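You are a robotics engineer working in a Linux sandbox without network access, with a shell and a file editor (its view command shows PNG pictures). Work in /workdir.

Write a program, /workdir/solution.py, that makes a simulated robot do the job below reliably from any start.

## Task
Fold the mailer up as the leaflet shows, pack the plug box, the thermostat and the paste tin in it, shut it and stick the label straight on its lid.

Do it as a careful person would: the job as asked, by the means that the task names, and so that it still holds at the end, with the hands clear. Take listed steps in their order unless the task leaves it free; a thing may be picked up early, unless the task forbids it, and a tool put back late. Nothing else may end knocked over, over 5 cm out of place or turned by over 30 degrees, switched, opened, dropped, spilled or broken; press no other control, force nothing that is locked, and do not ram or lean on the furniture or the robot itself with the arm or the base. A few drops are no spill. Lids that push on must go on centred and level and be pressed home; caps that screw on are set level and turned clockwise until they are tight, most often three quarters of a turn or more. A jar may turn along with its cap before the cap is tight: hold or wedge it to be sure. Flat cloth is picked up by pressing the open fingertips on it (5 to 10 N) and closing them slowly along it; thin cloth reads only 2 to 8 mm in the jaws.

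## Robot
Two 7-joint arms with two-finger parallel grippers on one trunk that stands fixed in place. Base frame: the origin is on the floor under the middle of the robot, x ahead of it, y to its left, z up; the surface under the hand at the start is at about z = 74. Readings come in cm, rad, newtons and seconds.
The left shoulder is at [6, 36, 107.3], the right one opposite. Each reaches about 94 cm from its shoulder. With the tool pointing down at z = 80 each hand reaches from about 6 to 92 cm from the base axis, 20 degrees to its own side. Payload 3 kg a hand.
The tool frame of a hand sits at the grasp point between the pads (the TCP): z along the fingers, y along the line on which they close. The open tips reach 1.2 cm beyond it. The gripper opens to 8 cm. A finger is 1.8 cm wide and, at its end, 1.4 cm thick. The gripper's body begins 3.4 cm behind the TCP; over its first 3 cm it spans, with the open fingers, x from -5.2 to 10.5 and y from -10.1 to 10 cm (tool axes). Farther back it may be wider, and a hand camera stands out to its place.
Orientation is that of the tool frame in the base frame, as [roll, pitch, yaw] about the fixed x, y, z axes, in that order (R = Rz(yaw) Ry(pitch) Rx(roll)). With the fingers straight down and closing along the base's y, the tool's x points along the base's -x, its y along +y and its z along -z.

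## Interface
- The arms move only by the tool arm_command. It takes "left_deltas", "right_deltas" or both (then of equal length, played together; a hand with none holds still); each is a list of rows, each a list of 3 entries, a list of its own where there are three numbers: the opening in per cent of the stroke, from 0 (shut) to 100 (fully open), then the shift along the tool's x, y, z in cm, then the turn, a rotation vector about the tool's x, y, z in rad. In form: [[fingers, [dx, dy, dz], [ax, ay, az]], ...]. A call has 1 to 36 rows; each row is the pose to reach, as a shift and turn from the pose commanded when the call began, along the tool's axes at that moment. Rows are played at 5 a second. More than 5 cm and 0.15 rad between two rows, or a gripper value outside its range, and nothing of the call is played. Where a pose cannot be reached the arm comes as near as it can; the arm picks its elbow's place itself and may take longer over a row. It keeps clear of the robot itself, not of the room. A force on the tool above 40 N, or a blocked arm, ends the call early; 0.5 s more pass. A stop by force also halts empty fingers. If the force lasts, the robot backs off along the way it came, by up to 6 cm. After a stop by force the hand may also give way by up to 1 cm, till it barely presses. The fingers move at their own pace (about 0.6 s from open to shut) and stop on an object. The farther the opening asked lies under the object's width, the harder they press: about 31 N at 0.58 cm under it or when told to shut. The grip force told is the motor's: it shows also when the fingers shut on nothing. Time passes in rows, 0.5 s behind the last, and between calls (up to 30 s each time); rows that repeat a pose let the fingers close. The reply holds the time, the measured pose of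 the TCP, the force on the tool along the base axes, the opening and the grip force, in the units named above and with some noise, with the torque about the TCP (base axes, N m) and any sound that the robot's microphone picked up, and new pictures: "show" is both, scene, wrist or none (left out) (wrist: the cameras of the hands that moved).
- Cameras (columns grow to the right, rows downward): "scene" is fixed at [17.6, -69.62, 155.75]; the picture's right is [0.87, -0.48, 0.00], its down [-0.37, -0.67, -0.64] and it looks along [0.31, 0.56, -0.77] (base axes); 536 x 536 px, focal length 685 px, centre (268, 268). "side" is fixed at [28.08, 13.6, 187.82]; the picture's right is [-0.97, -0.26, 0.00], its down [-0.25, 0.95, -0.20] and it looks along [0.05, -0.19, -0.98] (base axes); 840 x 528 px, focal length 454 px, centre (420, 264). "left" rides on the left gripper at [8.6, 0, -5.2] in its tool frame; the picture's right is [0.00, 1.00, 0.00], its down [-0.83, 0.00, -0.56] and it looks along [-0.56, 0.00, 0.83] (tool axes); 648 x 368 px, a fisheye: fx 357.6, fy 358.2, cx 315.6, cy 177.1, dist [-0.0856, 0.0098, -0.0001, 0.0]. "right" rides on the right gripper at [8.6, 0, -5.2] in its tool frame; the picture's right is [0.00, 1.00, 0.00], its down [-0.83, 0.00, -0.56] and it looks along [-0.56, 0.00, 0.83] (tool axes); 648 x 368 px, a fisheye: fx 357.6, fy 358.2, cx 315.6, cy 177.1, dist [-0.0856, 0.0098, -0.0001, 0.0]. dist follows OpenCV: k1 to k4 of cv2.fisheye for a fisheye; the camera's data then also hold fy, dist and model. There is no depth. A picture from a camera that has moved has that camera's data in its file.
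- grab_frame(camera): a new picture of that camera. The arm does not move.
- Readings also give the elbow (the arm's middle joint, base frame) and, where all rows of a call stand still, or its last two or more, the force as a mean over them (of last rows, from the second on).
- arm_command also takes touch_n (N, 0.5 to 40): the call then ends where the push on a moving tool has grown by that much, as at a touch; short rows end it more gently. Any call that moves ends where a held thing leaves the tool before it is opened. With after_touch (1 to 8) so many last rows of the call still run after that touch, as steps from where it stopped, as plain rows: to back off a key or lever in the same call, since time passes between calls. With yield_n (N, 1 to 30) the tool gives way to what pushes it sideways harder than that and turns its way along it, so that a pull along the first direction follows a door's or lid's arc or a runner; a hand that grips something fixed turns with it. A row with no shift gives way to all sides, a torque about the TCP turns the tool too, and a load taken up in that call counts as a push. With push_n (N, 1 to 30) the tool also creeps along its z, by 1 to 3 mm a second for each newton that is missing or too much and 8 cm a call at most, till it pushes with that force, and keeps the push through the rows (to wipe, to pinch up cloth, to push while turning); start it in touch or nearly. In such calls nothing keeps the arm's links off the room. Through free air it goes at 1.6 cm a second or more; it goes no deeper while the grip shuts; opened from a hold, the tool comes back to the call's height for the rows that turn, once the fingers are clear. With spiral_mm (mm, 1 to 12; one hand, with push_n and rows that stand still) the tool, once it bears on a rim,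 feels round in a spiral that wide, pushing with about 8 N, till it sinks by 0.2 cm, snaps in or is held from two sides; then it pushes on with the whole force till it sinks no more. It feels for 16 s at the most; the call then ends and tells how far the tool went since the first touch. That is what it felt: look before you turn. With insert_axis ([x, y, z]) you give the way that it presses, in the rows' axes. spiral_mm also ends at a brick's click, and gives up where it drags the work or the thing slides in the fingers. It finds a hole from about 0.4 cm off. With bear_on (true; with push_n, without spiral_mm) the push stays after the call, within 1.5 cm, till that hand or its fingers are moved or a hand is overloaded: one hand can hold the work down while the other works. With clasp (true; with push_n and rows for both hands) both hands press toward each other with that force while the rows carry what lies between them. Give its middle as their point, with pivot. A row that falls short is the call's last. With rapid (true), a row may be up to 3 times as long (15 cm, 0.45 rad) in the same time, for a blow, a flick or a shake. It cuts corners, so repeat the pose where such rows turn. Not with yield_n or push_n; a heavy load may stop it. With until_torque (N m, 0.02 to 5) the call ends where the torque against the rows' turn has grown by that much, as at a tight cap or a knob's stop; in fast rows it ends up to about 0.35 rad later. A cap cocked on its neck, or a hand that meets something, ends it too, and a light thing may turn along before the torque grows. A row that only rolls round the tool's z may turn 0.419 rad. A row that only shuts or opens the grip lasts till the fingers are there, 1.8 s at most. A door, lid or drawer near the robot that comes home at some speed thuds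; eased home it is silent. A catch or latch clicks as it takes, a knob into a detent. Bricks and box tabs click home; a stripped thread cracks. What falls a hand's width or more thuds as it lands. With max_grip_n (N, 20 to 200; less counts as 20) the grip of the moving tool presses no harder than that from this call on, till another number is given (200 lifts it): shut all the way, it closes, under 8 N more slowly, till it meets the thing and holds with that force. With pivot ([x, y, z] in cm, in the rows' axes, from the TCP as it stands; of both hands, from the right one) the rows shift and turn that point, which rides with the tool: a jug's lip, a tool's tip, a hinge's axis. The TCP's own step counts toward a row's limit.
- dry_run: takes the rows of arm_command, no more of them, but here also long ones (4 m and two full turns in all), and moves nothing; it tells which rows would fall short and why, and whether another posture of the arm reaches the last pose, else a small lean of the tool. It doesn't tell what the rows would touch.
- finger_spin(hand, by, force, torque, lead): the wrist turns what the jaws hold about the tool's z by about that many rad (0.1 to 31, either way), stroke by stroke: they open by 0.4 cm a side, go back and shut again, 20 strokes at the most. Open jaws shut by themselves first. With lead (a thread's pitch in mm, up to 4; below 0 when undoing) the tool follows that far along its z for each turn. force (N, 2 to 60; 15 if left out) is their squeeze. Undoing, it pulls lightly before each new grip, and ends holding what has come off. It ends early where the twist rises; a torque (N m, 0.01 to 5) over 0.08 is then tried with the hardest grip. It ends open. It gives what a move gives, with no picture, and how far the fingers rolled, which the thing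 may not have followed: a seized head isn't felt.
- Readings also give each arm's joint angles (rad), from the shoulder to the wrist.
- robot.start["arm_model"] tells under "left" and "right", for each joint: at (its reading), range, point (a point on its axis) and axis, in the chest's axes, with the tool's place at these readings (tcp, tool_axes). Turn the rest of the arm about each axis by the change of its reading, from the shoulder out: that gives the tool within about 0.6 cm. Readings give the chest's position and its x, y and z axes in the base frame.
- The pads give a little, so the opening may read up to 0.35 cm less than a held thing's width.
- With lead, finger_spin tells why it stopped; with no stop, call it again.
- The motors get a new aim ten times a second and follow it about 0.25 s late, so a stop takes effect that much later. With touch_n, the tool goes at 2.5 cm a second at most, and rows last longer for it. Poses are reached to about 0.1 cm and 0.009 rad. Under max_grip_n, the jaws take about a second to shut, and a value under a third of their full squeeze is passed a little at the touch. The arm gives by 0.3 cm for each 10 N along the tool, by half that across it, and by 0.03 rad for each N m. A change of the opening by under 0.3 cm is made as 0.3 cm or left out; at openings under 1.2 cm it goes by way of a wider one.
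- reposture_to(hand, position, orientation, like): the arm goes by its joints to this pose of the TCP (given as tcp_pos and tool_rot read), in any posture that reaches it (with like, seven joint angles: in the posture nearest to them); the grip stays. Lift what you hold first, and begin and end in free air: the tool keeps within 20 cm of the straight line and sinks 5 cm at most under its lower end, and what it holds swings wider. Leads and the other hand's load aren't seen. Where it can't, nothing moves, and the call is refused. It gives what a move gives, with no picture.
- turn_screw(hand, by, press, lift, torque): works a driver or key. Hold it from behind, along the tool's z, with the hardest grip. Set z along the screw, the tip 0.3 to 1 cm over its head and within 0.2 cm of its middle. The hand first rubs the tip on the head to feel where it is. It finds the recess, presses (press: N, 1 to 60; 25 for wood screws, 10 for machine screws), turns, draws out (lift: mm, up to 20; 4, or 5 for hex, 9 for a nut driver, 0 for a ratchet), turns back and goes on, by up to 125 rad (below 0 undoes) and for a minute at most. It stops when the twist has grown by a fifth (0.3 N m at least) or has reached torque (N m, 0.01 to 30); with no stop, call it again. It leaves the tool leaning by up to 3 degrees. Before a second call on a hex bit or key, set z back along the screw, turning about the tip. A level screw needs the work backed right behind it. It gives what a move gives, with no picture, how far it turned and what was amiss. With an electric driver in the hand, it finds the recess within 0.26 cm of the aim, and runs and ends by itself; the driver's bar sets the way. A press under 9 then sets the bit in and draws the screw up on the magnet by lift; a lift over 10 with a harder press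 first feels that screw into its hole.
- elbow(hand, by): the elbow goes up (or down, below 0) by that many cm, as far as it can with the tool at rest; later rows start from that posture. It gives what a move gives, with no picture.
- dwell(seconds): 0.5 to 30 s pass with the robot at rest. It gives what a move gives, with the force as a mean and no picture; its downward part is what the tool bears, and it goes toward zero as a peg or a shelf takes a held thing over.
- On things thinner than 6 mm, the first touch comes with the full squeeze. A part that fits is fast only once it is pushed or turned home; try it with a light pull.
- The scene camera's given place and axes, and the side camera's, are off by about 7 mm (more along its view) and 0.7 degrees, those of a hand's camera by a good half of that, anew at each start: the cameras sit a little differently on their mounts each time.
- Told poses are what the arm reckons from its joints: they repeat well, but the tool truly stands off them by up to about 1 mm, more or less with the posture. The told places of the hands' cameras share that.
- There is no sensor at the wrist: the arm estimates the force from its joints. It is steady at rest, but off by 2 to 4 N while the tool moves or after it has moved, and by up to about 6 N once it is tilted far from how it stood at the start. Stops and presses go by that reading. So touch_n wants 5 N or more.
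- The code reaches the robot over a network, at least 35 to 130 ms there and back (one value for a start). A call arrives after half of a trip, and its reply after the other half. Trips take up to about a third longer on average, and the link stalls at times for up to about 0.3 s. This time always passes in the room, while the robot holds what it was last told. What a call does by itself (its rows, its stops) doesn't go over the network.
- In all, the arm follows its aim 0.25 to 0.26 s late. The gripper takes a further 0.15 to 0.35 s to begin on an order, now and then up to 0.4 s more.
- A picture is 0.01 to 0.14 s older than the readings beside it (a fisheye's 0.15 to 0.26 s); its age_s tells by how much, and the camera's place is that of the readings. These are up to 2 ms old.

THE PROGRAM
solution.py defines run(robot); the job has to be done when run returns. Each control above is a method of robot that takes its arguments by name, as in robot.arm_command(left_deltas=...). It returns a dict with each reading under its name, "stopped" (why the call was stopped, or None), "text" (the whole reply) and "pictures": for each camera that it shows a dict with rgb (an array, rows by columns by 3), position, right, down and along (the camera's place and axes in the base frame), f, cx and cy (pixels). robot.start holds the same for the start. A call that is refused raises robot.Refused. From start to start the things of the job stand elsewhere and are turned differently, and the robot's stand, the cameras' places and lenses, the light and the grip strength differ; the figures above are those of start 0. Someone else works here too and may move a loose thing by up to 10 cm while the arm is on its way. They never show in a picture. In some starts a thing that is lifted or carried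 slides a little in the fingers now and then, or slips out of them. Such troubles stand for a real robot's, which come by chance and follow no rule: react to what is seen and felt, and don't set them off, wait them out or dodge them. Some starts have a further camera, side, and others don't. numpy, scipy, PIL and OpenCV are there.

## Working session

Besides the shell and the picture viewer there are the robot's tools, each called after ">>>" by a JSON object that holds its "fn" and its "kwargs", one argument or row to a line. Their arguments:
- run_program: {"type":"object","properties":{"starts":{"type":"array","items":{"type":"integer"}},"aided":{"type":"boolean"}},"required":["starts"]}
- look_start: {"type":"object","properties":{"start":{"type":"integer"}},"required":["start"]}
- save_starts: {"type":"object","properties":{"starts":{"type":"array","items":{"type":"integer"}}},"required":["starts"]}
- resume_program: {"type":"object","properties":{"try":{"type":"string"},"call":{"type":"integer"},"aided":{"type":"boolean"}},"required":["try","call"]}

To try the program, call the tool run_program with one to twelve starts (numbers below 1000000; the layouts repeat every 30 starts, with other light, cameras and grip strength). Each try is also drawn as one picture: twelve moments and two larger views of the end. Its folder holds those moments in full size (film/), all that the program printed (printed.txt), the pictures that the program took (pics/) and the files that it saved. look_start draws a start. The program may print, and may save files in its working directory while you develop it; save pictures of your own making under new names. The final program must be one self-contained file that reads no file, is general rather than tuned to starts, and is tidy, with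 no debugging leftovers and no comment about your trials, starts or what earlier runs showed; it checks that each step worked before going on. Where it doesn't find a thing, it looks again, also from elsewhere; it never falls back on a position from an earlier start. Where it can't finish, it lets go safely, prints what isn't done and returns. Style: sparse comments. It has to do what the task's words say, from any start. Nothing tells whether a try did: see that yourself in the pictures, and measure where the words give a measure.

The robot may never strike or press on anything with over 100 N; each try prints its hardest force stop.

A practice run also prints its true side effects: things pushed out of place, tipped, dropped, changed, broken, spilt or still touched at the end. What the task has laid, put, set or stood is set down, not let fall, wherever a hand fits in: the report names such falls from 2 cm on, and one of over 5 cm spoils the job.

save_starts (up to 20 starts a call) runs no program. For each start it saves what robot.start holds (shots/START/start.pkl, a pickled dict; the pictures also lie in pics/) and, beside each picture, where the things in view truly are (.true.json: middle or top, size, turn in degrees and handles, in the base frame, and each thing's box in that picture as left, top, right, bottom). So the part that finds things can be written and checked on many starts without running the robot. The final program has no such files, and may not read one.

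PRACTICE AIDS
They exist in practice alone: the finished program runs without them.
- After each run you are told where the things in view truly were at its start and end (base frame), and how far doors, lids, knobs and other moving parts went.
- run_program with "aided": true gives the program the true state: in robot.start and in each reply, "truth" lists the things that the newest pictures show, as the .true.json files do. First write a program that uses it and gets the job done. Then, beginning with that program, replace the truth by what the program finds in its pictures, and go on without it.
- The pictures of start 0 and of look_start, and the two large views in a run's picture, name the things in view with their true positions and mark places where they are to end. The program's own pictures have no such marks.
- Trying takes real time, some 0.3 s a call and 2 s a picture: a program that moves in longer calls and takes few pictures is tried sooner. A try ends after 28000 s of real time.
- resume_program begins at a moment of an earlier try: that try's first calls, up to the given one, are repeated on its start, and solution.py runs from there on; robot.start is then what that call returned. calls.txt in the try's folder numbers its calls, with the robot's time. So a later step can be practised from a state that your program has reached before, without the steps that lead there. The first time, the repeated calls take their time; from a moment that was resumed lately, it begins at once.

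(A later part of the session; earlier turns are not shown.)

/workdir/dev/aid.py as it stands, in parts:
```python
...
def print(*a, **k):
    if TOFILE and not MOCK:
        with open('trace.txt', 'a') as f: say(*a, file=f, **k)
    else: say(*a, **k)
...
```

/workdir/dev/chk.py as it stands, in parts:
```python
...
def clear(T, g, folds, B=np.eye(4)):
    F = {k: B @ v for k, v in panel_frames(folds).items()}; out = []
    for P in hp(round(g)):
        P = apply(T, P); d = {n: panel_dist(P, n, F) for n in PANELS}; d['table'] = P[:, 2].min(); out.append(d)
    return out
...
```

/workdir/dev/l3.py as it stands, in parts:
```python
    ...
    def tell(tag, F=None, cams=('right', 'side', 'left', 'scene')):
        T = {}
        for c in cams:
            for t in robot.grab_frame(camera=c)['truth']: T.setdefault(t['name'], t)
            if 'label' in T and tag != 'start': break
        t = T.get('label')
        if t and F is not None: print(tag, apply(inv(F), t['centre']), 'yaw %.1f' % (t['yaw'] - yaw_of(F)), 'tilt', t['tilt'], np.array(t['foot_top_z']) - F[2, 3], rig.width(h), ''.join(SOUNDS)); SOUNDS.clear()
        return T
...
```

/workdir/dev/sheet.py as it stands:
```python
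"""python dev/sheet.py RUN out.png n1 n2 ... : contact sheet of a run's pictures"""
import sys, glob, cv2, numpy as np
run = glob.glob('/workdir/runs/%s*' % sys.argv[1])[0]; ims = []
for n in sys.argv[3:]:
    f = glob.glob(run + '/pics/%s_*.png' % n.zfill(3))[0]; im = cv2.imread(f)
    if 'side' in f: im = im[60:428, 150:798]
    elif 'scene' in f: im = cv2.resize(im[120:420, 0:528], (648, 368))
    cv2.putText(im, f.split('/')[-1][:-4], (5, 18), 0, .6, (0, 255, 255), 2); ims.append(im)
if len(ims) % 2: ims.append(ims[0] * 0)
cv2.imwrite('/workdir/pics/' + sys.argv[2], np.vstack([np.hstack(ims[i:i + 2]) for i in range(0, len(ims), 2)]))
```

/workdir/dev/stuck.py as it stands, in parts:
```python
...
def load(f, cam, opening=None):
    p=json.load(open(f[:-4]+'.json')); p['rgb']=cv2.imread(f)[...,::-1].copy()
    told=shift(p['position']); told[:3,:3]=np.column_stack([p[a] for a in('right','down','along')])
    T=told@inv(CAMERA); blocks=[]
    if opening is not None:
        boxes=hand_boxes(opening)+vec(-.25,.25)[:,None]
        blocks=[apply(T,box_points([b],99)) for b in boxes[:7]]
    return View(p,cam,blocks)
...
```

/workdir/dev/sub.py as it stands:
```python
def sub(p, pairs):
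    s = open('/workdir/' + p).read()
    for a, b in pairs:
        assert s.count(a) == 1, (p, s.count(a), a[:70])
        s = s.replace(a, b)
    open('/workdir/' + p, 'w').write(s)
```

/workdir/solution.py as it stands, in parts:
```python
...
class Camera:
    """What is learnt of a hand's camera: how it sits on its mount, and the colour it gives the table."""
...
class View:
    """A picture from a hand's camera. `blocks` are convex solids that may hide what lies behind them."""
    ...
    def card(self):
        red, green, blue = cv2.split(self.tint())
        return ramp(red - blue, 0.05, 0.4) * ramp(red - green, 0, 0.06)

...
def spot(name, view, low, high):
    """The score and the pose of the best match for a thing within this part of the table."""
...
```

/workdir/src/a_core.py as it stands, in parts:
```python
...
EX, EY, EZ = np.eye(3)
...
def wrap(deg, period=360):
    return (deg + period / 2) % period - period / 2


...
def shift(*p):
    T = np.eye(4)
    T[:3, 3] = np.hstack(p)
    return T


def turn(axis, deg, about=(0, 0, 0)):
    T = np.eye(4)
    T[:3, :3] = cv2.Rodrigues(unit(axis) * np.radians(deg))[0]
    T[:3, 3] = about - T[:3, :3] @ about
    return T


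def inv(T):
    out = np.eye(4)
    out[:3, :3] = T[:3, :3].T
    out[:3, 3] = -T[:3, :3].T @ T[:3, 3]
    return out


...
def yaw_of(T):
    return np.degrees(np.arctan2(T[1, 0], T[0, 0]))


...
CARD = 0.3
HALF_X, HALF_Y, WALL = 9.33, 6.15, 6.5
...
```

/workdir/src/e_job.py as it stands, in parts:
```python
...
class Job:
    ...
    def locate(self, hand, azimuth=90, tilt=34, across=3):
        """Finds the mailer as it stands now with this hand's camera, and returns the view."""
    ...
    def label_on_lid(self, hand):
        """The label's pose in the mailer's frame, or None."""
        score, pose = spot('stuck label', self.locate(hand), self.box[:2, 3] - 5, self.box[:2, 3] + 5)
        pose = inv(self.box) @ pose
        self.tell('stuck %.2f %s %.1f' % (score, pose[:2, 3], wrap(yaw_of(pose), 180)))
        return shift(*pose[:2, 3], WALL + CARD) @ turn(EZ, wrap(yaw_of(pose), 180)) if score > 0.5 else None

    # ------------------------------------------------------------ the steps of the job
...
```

>>> {"fn": "run_program", "kwargs": {
  "starts": [101,104,105],
  "aided": true
}}

```text
start 101: the program ran to its end; ended at 1326 s after 607 calls; force stops 0; side effects: none; picture: runs/125_start101/film.png
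truly, at the start (base frame, cm): mailer middle [69.6, 12.1, 74.1], turned 127.0 degrees; plug box middle [53.7, 35.0, 74.9], turned 54.0 degrees; mailer inside top [69.3, 11.8, 74.3], turned 127.0 degrees; thermostat middle [46.1, 22.6, 76.2], turned -25.0 degrees; paste tin middle [67.9, 43.3, 75.2], turned 96.0 degrees; label middle [70.1, -28.5, 81.5], turned -91.0 degrees; mailer tuck flap middle [47.6, -4.4, 74.1], turned to -0.0 degrees (shut 90.0, open 0.0); mailer right inner wall middle [57.8, 27.8, 74.1], turned to 0.0 degrees (shut 90.0, open 0.0); mailer lid middle [54.7, 0.9, 74.1], turned to -0.0 degrees (shut 90.0, open 0.0); mailer right wall top middle [59.9, 25.0, 74.1], turned to 0.0 degrees (shut 90.0, open 0.0); mailer left lid wing middle [61.0, -7.7, 74.1], turned to 0.0 degrees (shut 90.0, open 0.0); mailer right lid wing middle [48.3, 9.3, 74.1], turned to 0.0 degrees (shut 90.0, open 0.0); mailer right outer wall middle [62.1, 22.1, 74.1], turned to 0.0 degrees (shut 90.0, open 0.0); mailer right front ear middle [70.0, 27.0, 74.1], turned to -0.0 degrees (shut 90.0, open 0.0); mailer back wall middle [62.1, 6.4, 74.1], turned to -0.0 degrees (shut 90.0, open 0.0); mailer left back ear middle [69.2, -2.9, 74.1], turned to 0.0 degrees (shut 90.0, open 0.0)
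truly, at the end (base frame, cm): mailer middle [53.3, 6.6, 74.1], turned -92.0 degrees; plug box middle [53.9, 9.7, 75.2], turned -1.0 degrees; mailer inside top [53.7, 6.6, 74.3], turned -92.0 degrees; thermostat middle [50.6, 5.0, 76.5], turned -27.0 degrees; paste tin middle [55.2, 3.5, 75.5], turned 92.0 degrees; label middle [53.2, 4.6, 80.6], turned -91.0 degrees; mailer left wall top middle [53.6, 15.6, 80.6], turned to 91.0 degrees (shut 90.0, open 0.0); mailer left front ear middle [50.2, 15.7, 77.3], turned to 89.5 degrees (shut 90.0, open 0.0); mailer left outer wall middle [53.6, 15.9, 77.4], turned to 89.6 degrees (shut 90.0, open 0.0); mailer left lid wing middle [53.7, 14.8, 78.0], turned to 89.2 degrees (shut 90.0, open 0.0); mailer left inner wall middle [53.6, 15.2, 77.4], turned to 88.4 degrees (shut 90.0, open 0.0); mailer left back ear middle [56.9, 15.5, 77.2], turned to 89.6 degrees (shut 90.0, open 0.0)
truly, parts that move: mailer tuck flap turns from 90 (shut) to 0 (open) degrees: -0 at the start, -0 to 121.4 on the way, 88.1 at the end; mailer right inner wall turns from 90 (shut) to 0 (open) degrees: 0 at the start, 0 to 100.2 on the way, 88.6 at the end; mailer lid turns from 90 (shut) to 0 (open) degrees: -0 at the start, -28.5 to 91.5 on the way, 91.5 at the end; mailer right wall top turns from 90 (shut) to 0 (open) degrees: 0 at the start, 0 to 98 on the way, 90.7 at the end; mailer left lid wing turns from 90 (shut) to 0 (open) degrees: 0 at the start, -0.2 to 150.9 on the way, 89.2 at the end; mailer right lid wing turns from 90 (shut) to 0 (open) degrees: 0 at the start, -0.8 to 149.1 on the way, 89.1 at the end; mailer right outer wall turns from 90 (shut) to 0 (open) degrees: 0 at the start, 0 to 90.4 on the way, 89.6 at the end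; mailer right front ear turns from 90 (shut) to 0 (open) degrees: -0 at the start, -4.7 to 141 on the way, 89.5 at the end
stuck 0.47812808 [53.27914887  4.8746432 ] 86.0 [53.59914887  6.3746432 ]
Stopped (the label was not found). Not done: labelling it.

start 104: the program ran to its end; ended at 1230 s after 543 calls; force stops 1, the hardest at 40 N; side effects: none; picture: runs/125_start104/film.png
truly, at the start (base frame, cm): mailer middle [51.5, 17.2, 74.1], turned -80.0 degrees; plug box middle [44.7, 52.4, 74.9], turned -94.0 degrees; mailer inside top [51.9, 17.3, 74.3], turned -80.0 degrees; thermostat middle [54.1, 49.8, 76.2], turned 6.0 degrees; paste tin middle [66.9, 38.1, 75.2], turned 41.0 degrees; label middle [47.5, -24.0, 81.5], turned -126.0 degrees; mailer right back ear middle [62.6, 7.2, 74.1], turned to 0.0 degrees (shut 90.0, open 0.0); mailer right inner wall middle [54.7, -2.2, 74.1], turned to 0.0 degrees (shut 90.0, open 0.0); mailer right wall top middle [54.2, 1.2, 74.1], turned to 0.0 degrees (shut 90.0, open 0.0); mailer right outer wall middle [53.6, 4.8, 74.1], turned to 0.0 degrees (shut 90.0, open 0.0); mailer right lid wing middle [71.7, 9.8, 74.1], turned to 0.0 degrees (shut 90.0, open 0.0); mailer right front ear middle [44.3, 4.1, 74.1], turned to -0.0 degrees (shut 90.0, open 0.0); mailer back wall middle [60.8, 18.8, 74.1], turned to -0.0 degrees (shut 90.0, open 0.0); mailer left inner wall middle [48.2, 36.6, 74.1], turned to 0.0 degrees (shut 90.0, open 0.0); mailer left front ear middle [40.4, 27.2, 74.1], turned to -0.0 degrees (shut 90.0, open 0.0); mailer left wall top middle [48.8, 33.2, 74.1], turned to 0.0 degrees (shut 90.0, open 0.0)
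truly, at the end (base frame, cm): mailer middle [50.1, 21.4, 74.1], turned -92.0 degrees; plug box middle [50.6, 24.7, 75.2], turned 178.0 degrees; mailer inside top [50.5, 21.4, 74.3], turned -92.0 degrees; thermostat middle [47.3, 19.9, 76.5], turned 5.0 degrees; paste tin middle [52.2, 18.4, 75.5], turned 38.0 degrees; label middle [49.7, 19.4, 80.6], turned -91.0 degrees; mailer left wall top middle [50.3, 30.4, 80.7], turned to 89.0 degrees (shut 90.0, open 0.0); mailer left front ear middle [46.9, 30.5, 77.3], turned to 89.5 degrees (shut 90.0, open 0.0); mailer left lid wing middle [50.4, 29.6, 78.0], turned to 89.1 degrees (shut 90.0, open 0.0); mailer left outer wall middle [50.4, 30.8, 77.4], turned to 89.6 degrees (shut 90.0, open 0.0); mailer left inner wall middle [50.3, 30.0, 77.5], turned to 90.4 degrees (shut 90.0, open 0.0); mailer left back ear middle [53.7, 30.3, 77.2], turned to 89.6 degrees (shut 90.0, open 0.0); mailer lid middle [50.2, 21.4, 80.4], turned to 91.5 degrees (shut 90.0, open 0.0); label feeder middle [49.7, -25.5, 77.7], turned -126.0 degrees; mailer front wall middle [43.9, 21.6, 77.4], turned to 89.4 degrees (shut 90.0, open 0.0); mailer tuck flap middle [44.2, 21.6, 77.3], turned to 88.1 degrees (shut 90.0, open 0.0)
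truly, parts that move: mailer right back ear turns from 90 (shut) to 0 (open) degrees: 0 at the start, 0 to 139.6 on the way, 89.6 at the end; mailer right inner wall turns from 90 (shut) to 0 (open) degrees: 0 at the start, 0 to 102.5 on the way, 88.5 at the end; mailer right wall top turns from 90 (shut) to 0 (open) degrees: 0 at the start, 0 to 97.8 on the way, 90.9 at the end; mailer right outer wall turns from 90 (shut) to 0 (open) degrees: 0 at the start, -0.1 to 90.4 on the way, 89.6 at the end; mailer right lid wing turns from 90 (shut) to 0 (open) degrees: 0 at the start, -0.8 to 149.2 on the way, 89.1 at the end; mailer right front ear turns from 90 (shut) to 0 (open) degrees: -0 at the start, -4.5 to 143 on the way, 89.5 at the end; mailer back wall turns from 90 (shut) to 0 (open) degrees: -0 at the start, -0 to 91.1 on the way, 90.7 at the end; mailer left inner wall turns from 90 (shut) to 0 (open) degrees: 0 at the start, 0 to 111.6 on the way, 90.4 at the end
stuck 0.49883088 [49.60243519 19.81768598] 88.0 [50.10243519 21.38768598]
Stopped (the label was not found). Not done: labelling it.

start 105: the program ran to its end; ended at 1372 s after 591 calls; force stops 2, the hardest at 40 N; side effects: none; picture: runs/125_start105/film.png
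truly, at the start (base frame, cm): mailer middle [54.0, -5.3, 74.1], turned -83.0 degrees; plug box middle [47.8, 32.7, 74.9], turned -22.0 degrees; mailer inside top [54.4, -5.3, 74.3], turned -83.0 degrees; thermostat middle [82.0, 23.6, 76.2], turned 160.0 degrees; paste tin middle [58.5, 25.8, 75.2], turned 167.0 degrees; label middle [64.7, -35.7, 81.5], turned -121.0 degrees; mailer left inner wall middle [51.6, 14.3, 74.1], turned to 0.0 degrees (shut 90.0, open 0.0); mailer left wall top middle [52.1, 10.8, 74.1], turned to 0.0 degrees (shut 90.0, open 0.0); mailer right back ear middle [64.6, -15.9, 74.1], turned to 0.0 degrees (shut 90.0, open 0.0); mailer right wall top middle [56.0, -21.4, 74.1], turned to 0.0 degrees (shut 90.0, open 0.0); mailer right outer wall middle [55.5, -17.8, 74.1], turned to 0.0 degrees (shut 90.0, open 0.0); mailer right inner wall middle [56.4, -24.9, 74.1], turned to 0.0 degrees (shut 90.0, open 0.0); mailer left outer wall middle [52.5, 7.2, 74.1], turned to 0.0 degrees (shut 90.0, open 0.0); mailer left back ear middle [61.8, 7.5, 74.1], turned to 0.0 degrees (shut 90.0, open 0.0); label feeder middle [66.9, -37.0, 77.7], turned -121.0 degrees; mailer right lid wing middle [73.9, -13.6, 74.1], turned to 0.0 degrees (shut 90.0, open 0.0)
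truly, at the end (base frame, cm): mailer middle [52.9, 2.9, 74.1], turned -80.0 degrees; plug box middle [52.9, 6.3, 75.2], turned 10.0 degrees; mailer inside top [53.3, 3.0, 74.3], turned -80.0 degrees; thermostat middle [50.2, 1.1, 76.5], turned -171.0 degrees; paste tin middle [55.4, 0.1, 75.5], turned 177.0 degrees; label middle [53.4, 1.1, 80.9], turned -80.0 degrees; label feeder middle [66.9, -37.0, 77.7], turned -121.0 degrees; mailer left wall top middle [51.4, 11.8, 80.7], turned to 88.9 degrees (shut 90.0, open 0.0); mailer left outer wall middle [51.4, 12.2, 77.4], turned to 89.6 degrees (shut 90.0, open 0.0); mailer left front ear middle [48.0, 11.3, 77.3], turned to 89.5 degrees (shut 90.0, open 0.0); mailer left lid wing middle [51.6, 11.1, 78.2], turned to 89.0 degrees (shut 90.0, open 0.0); mailer left inner wall middle [51.5, 11.5, 77.5], turned to 90.4 degrees (shut 90.0, open 0.0)
truly, parts that move: mailer left inner wall turns from 90 (shut) to 0 (open) degrees: 0 at the start, 0 to 108.7 on the way, 90.4 at the end; mailer left wall top turns from 90 (shut) to 0 (open) degrees: 0 at the start, 0 to 97.5 on the way, 88.9 at the end; mailer right back ear turns from 90 (shut) to 0 (open) degrees: 0 at the start, 0 to 139.1 on the way, 89.5 at the end; mailer right wall top turns from 90 (shut) to 0 (open) degrees: 0 at the start, 0 to 97.9 on the way, 90.3 at the end; mailer right outer wall turns from 90 (shut) to 0 (open) degrees: 0 at the start, -0.1 to 90.4 on the way, 89.6 at the end; mailer right inner wall turns from 90 (shut) to 0 (open) degrees: 0 at the start, 0 to 110.5 on the way, 89 at the end; mailer left outer wall turns from 90 (shut) to 0 (open) degrees: 0 at the start, 0 to 90.4 on the way, 89.6 at the end; mailer left back ear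 turns from 90 (shut) to 0 (open) degrees: 0 at the start, 0 to 137.8 on the way, 89.5 at the end
stuck 0.4517243 [53.49424976  1.35591214] 100.0 [53.06424976  2.85591214]
Stopped (the label was not found). Not done: labelling it.
```

```bash
cd /workdir && cp bak/solution_124.py solution.py && ls runs/125_start*/stuck.pkl && cat > dev/stuck2.py <<'E'
import sys, pickle, cv2, numpy as np
sys.path.insert(0,'/workdir')
from solution import *
ims=[]
for s in (101,104,105):
    d=pickle.load(open(f'runs/125_start{s}/stuck.pkl','rb'))
    cam=Camera(); cam.mount,cam.table=d['mount'],d['table']
    xy=d['box'][:2,3]; out=[]
    for b in (d['blocks'], d['blocks'][:7], []):
        v=View(d['pic'],cam,b); out.append(round(float(spot('stuck label',v,xy-5,xy+5)[0]),2))
    v=View(d['pic'],cam,d['blocks'])
    print(s,out,d['table'])
    ims+=[np.uint8(v.lens['rgb'][...,::-1]*(0.3+0.7*v.clear[...,None])), np.uint8(np.dstack([v.card()]*3)*255)]
cv2.imwrite('pics/lab.png',np.vstack([np.hstack(ims[i:i+2]) for i in range(0,6,2)]))
E
python dev/stuck2.py
```

```text
runs/125_start101/stuck.pkl
runs/125_start104/stuck.pkl
runs/125_start105/stuck.pkl
101 [0.48, 0.48, 0.82] [4.8724513 4.799906  4.643831 ]
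104 [0.5, 0.5, 0.7] [4.75177   4.7097635 4.590439 ]
105 [0.45, 0.45, 0.7] [5.042628  4.994012  4.8735785]
```

View /workdir/pics/lab.png

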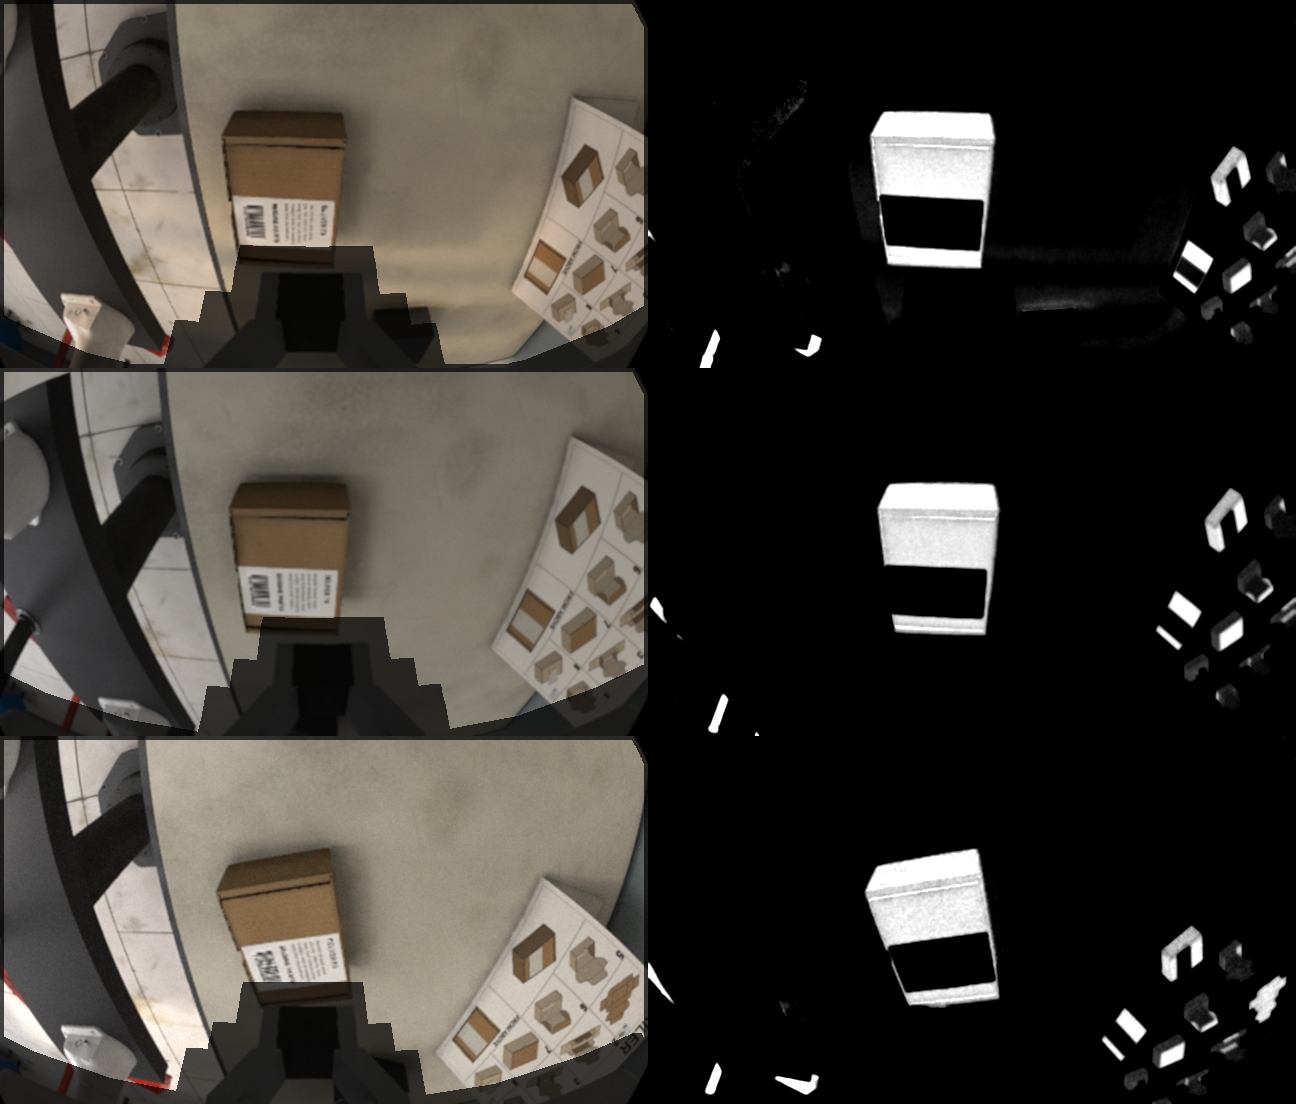

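```bash
cd /workdir && python - <<'E'
exec(open('dev/sub.py').read())
sub('src/e_job.py', [("""        score, pose = spot('stuck label', self.locate(hand), self.box[:2, 3] - 5, self.box[:2, 3] + 5)
        pose = inv(self.box) @ pose
        self.tell('stuck %.2f %s %.1f' % (score, pose[:2, 3], wrap(yaw_of(pose), 180)))
        return shift(*pose[:2, 3], WALL + CARD) @ turn(EZ, wrap(yaw_of(pose), 180)) if score > 0.5 else None
""", """        for aim in ((90, 30, -3), (120, 15, -3)):
            score, pose = spot('stuck label', self.locate(hand, *aim), self.box[:2, 3] - 5, self.box[:2, 3] + 5)
            pose = inv(self.box) @ pose
            self.tell('stuck %.2f %s %.1f' % (score, pose[:2, 3], wrap(yaw_of(pose), 180)))
            if score > 0.5:
                return shift(*pose[:2, 3], WALL + CARD) @ turn(EZ, wrap(yaw_of(pose), 180))
        return None
""")])
E
ls runs/125_start105/pics/*.png | xargs -n1 basename | sed 's/.png//' | tr '\n' ' '; echo; ls runs/124_start105/pics/*.png | xargs -n1 basename | sed 's/.png//' | tr '\n' ' '; cat runs/125_start105/printed.txt | tail -5
```

```text
000_left 000_right 000_scene 000_side 003_left 007_right 013_left 017_left 021_left 028_right 032_right 036_right 042_left 055_left 080_left 082_right 091_left 093_right 108_left 110_right 118_left 120_right 144_left 174_left 188_left 201_left 216_left 229_right 243_right 256_left 263_right 276_right 290_right 305_right 338_right 348_left 382_left 385_left 397_left 400_left 414_left 420_left 437_left 440_left 443_left 455_left 466_right 485_right 494_left 514_left 521_left 541_left 550_left 569_left 578_left 582_right 620_left 624_right 627_right 631_right 634_right 637_right 640_right 643_right 646_right 
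000_left 000_right 000_scene 000_side 003_left 007_right 013_left 017_left 021_left 028_right 032_right 036_right 042_left 055_left 080_left 082_right 091_left 093_right 102_left 104_right 112_left 114_right 137_left 162_left 176_left 190_left 205_left 218_right 232_right 246_right 260_right 274_right 306_right 316_left 348_left 352_left 363_left 366_left 380_left 386_left 398_left 409_right 428_right 439_left 460_left 466_left 486_left 493_left 511_left 520_left 524_right 557_left 562_right 565_right 568_right 571_right 574_right 577_right 580_right 583_right stuck 0.4517243 [53.49424976  1.35591214] 100.0 [53.06424976  2.85591214]
Stopped (the label was not found). Not done: labelling it.
```

View /workdir/runs/125_start105/film.png

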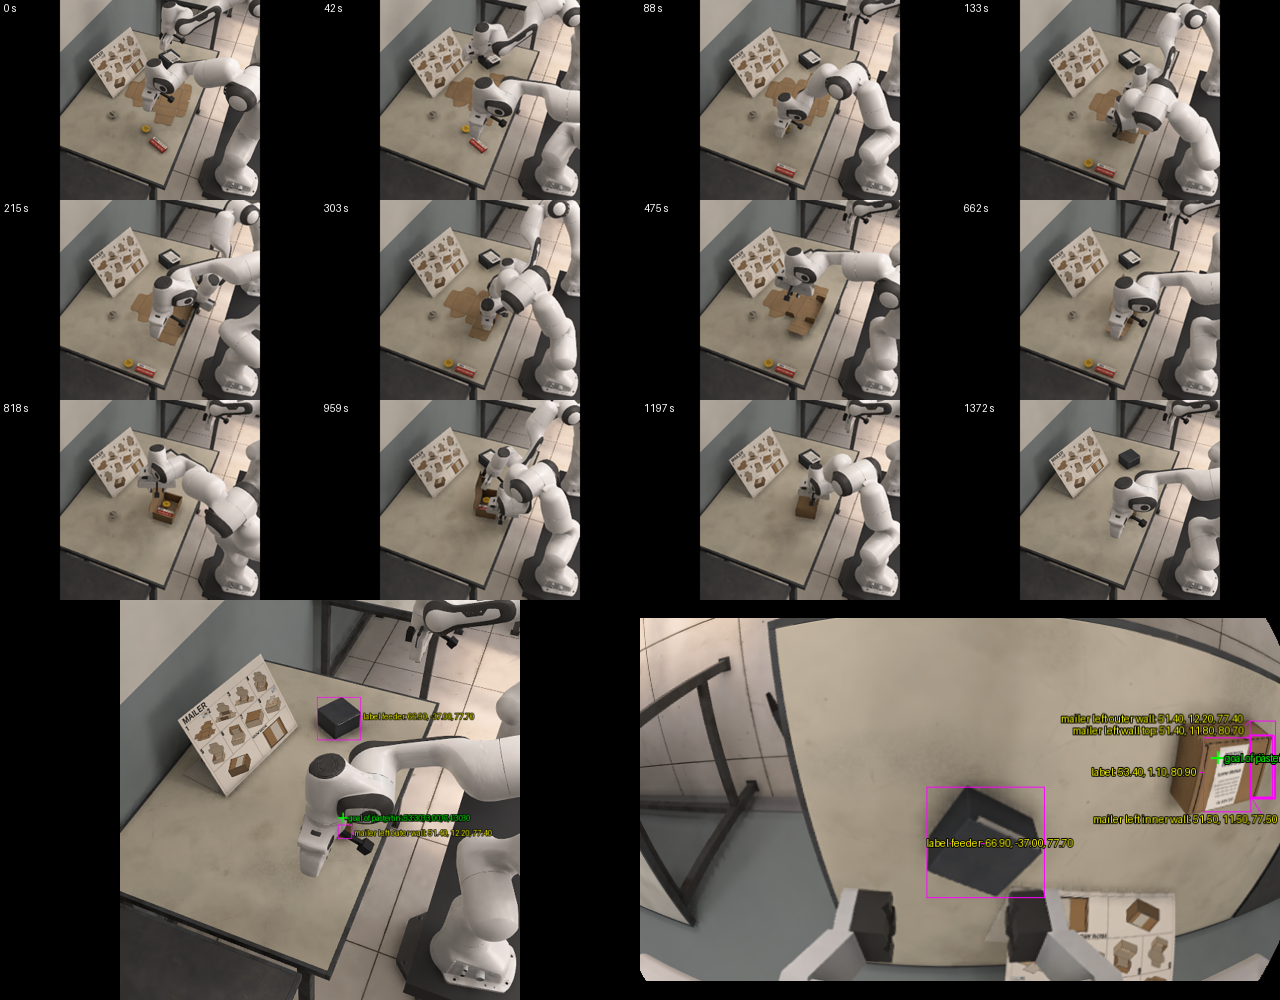

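```bash
cd /workdir && python dev/sheet.py 125_start105 s.png 338 348 455 466 494 521 550 578
```

```text
(no output)
```

View /workdir/pics/s.png

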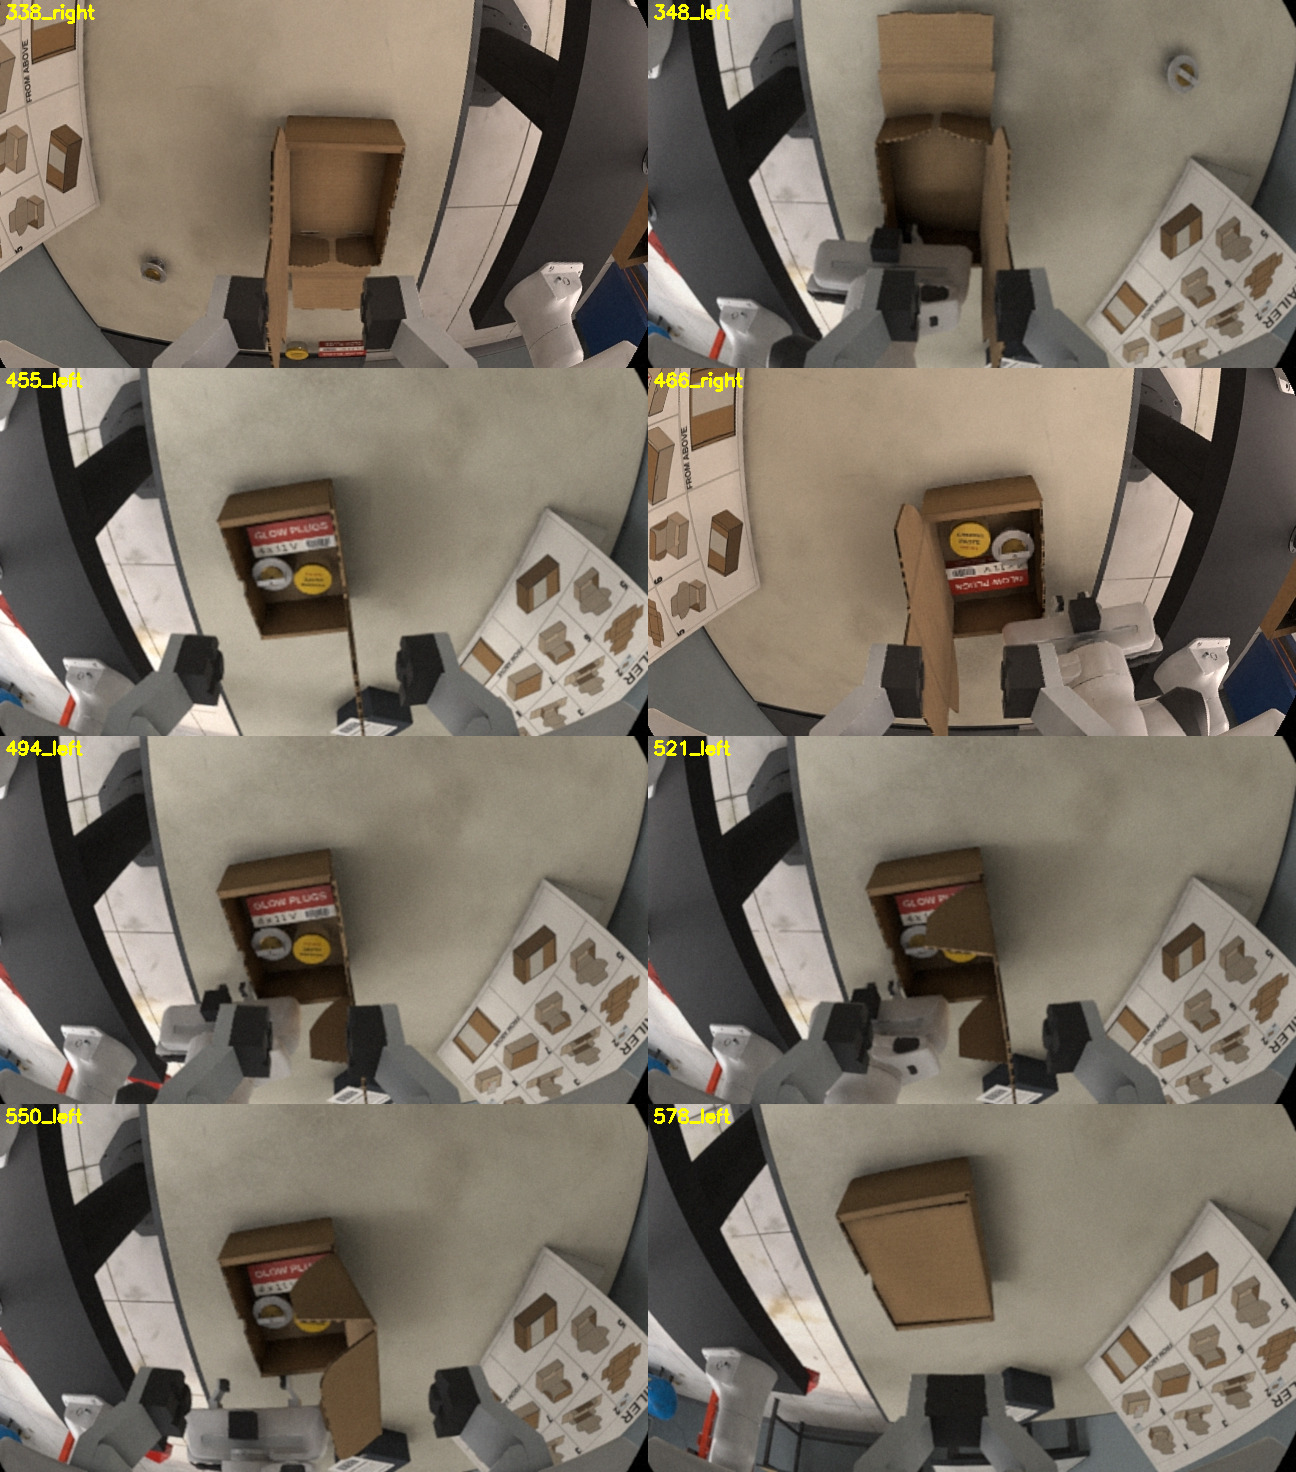

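```bash
cd /workdir && python dev/sheet.py 125_start105 s.png 382 397 414 420 437 440; grep -n "def press_lid" -A16 src/e_job.py;  grep -n "def pack(" -A44 src/e_job.py
```

```text
662:    def press_lid(self, hand):
663-        """Holds the lid down till its crease has set."""
664-        way = self.placed(hand, [(tool(vec(0, -3.5, z), -EZ, EX), 0) for z in (13, 8.2)])
665-        self.rig.travel(hand, [T for T, _ in way], 88, 0)
666-        self.rig.go(hand, way, step=0.3)
667-        self.rig.bear(hand, 12)
668-        self.rig.wait(15)
669-        self.note('pressed', ['lid', 'tuck'])
670-        self.rig.relax(hand)
671-        self.folds['lid'] = 90
672-
673-    def see_lid(self, hand):
674-        self.folds['lid'] = fold_seen(self.locate(hand, 90, 48, -5), self.box, self.folds, 'lid')
675-        self.tell('lid seen %d' % self.folds['lid'])
676-        return self.folds['lid']
677-
678-    def lower_lid(self, step, hand, least):
256:    def pack(self, name):
257-        """Brings an item round the open lid and over the left wall, and sets it down inside."""
258-        rig, place = self.rig, ITEMS[name].place
259-        grasp = self.pick(name, ITEMS[name].lean)
260-        x, y, _ = apply(inv(self.box), rig.aim['left'][:3, 3])
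261-        gate = self.box @ shift(-27, place[1] - 3, 0)
262-        over = [self.box @ shift(*p, 8.4) @ grasp for p in ((-16, place[1] - 3), place[:2] - (2, 3), place[:2])]
263-        inside, P = (self.box @ shift(*place[:2], z) @ grasp for z in (4.8, place[2] - grasp[2, 3]))
264-        try:
265-            self.carry(name, grasp, [self.box @ shift(-27, y, 0)] * int(x > -27 and y > 3) + [gate])
266-            rig.go('left', over + between(over[-1], inside, 1.9))
267-            if rig.touch('left', [P], 0.5, 10) and rig.aim['left'][2, 3] > P[2, 3] + 1.5:
268-                self.tell('blocked')
269-                rig.go('left', over[::-1] + [gate @ shift(0, 0, 2) @ grasp])
270-                return self.set_down(name, grasp, gate)
271-            rig.grip('left', min(100, 12.5 * (rig.width('left') + 0.6)))
272-            rig.go('left', over[:0:-1], step=1.5)
273-            self.items[name] = self.box @ shift(*place[:2], 0)
274-        except Slipped:
275-            self.slipped(name)
276-
277-    def packed(self, name):
278-        """Whether an item is seen in the mailer, or was let go over it and lies nowhere else."""
279-        score, pose = spot(name, self.locate('left'), self.box[:2, 3] - 7, self.box[:2, 3] + 7)
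280-        if score > 0.22 and self.in_mailer(pose) and np.linalg.norm((pose - self.items[name])[:2, 3]) < 4:
281-            return True
282-        with suppress(Failed):
283-            self.items[name] = self.search(name, 'left', self.items[name][:2, 3])
284-        return self.in_mailer(self.items[name])
285-
286-    # ------------------------------------------------------------ laying the blank out
287-
288-    def make_room(self, swept):
289-        """Sets aside the items that are in the way of these points."""
290-        self.swept = cKDTree(swept[swept[:, 2] < TABLE + 5.5, :2])
291-        for _ in range(12):
292-            due = [name for name in ITEMS if self.in_the_way(name, self.items[name], 1.5)]
293-            if self.item_gap('plug box', self.items['plug box']) < 0.3:
294-                due = self.neighbours('plug box') + due
295-            if not due:
296-                return self.rig.rest('left')
297-            self.park(due[0])
298-        raise Failed('could not clear the work place')
299-
300-    def blank_off(self, place):
```

View /workdir/pics/s.png

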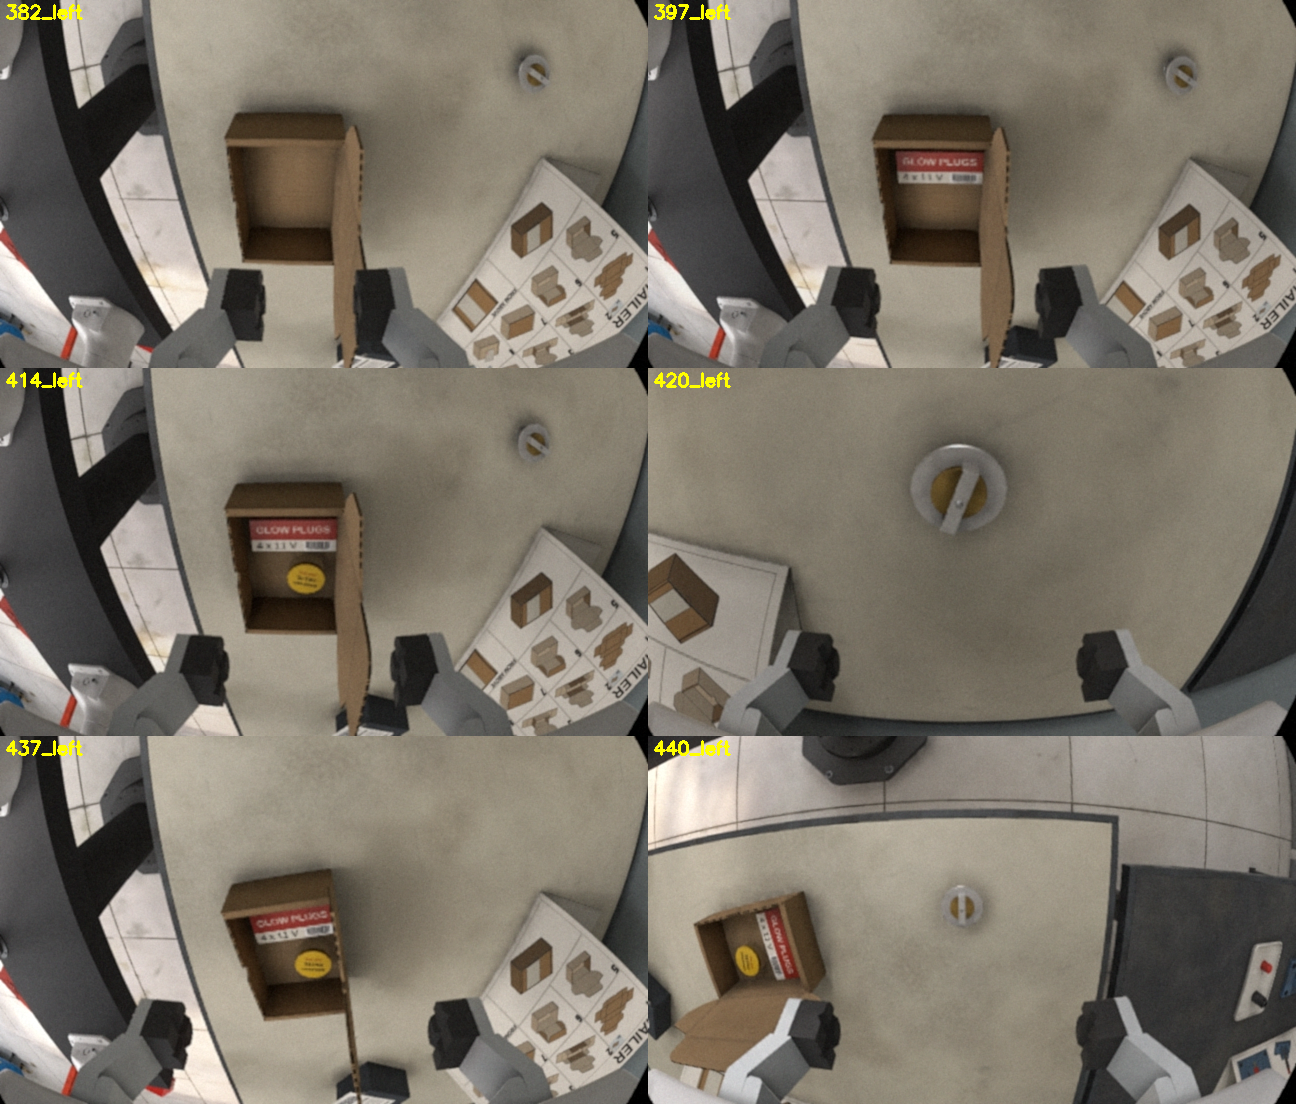

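```bash
cd /workdir && ./mk q1; python -c "import solution"
```

```text
(no output)
```

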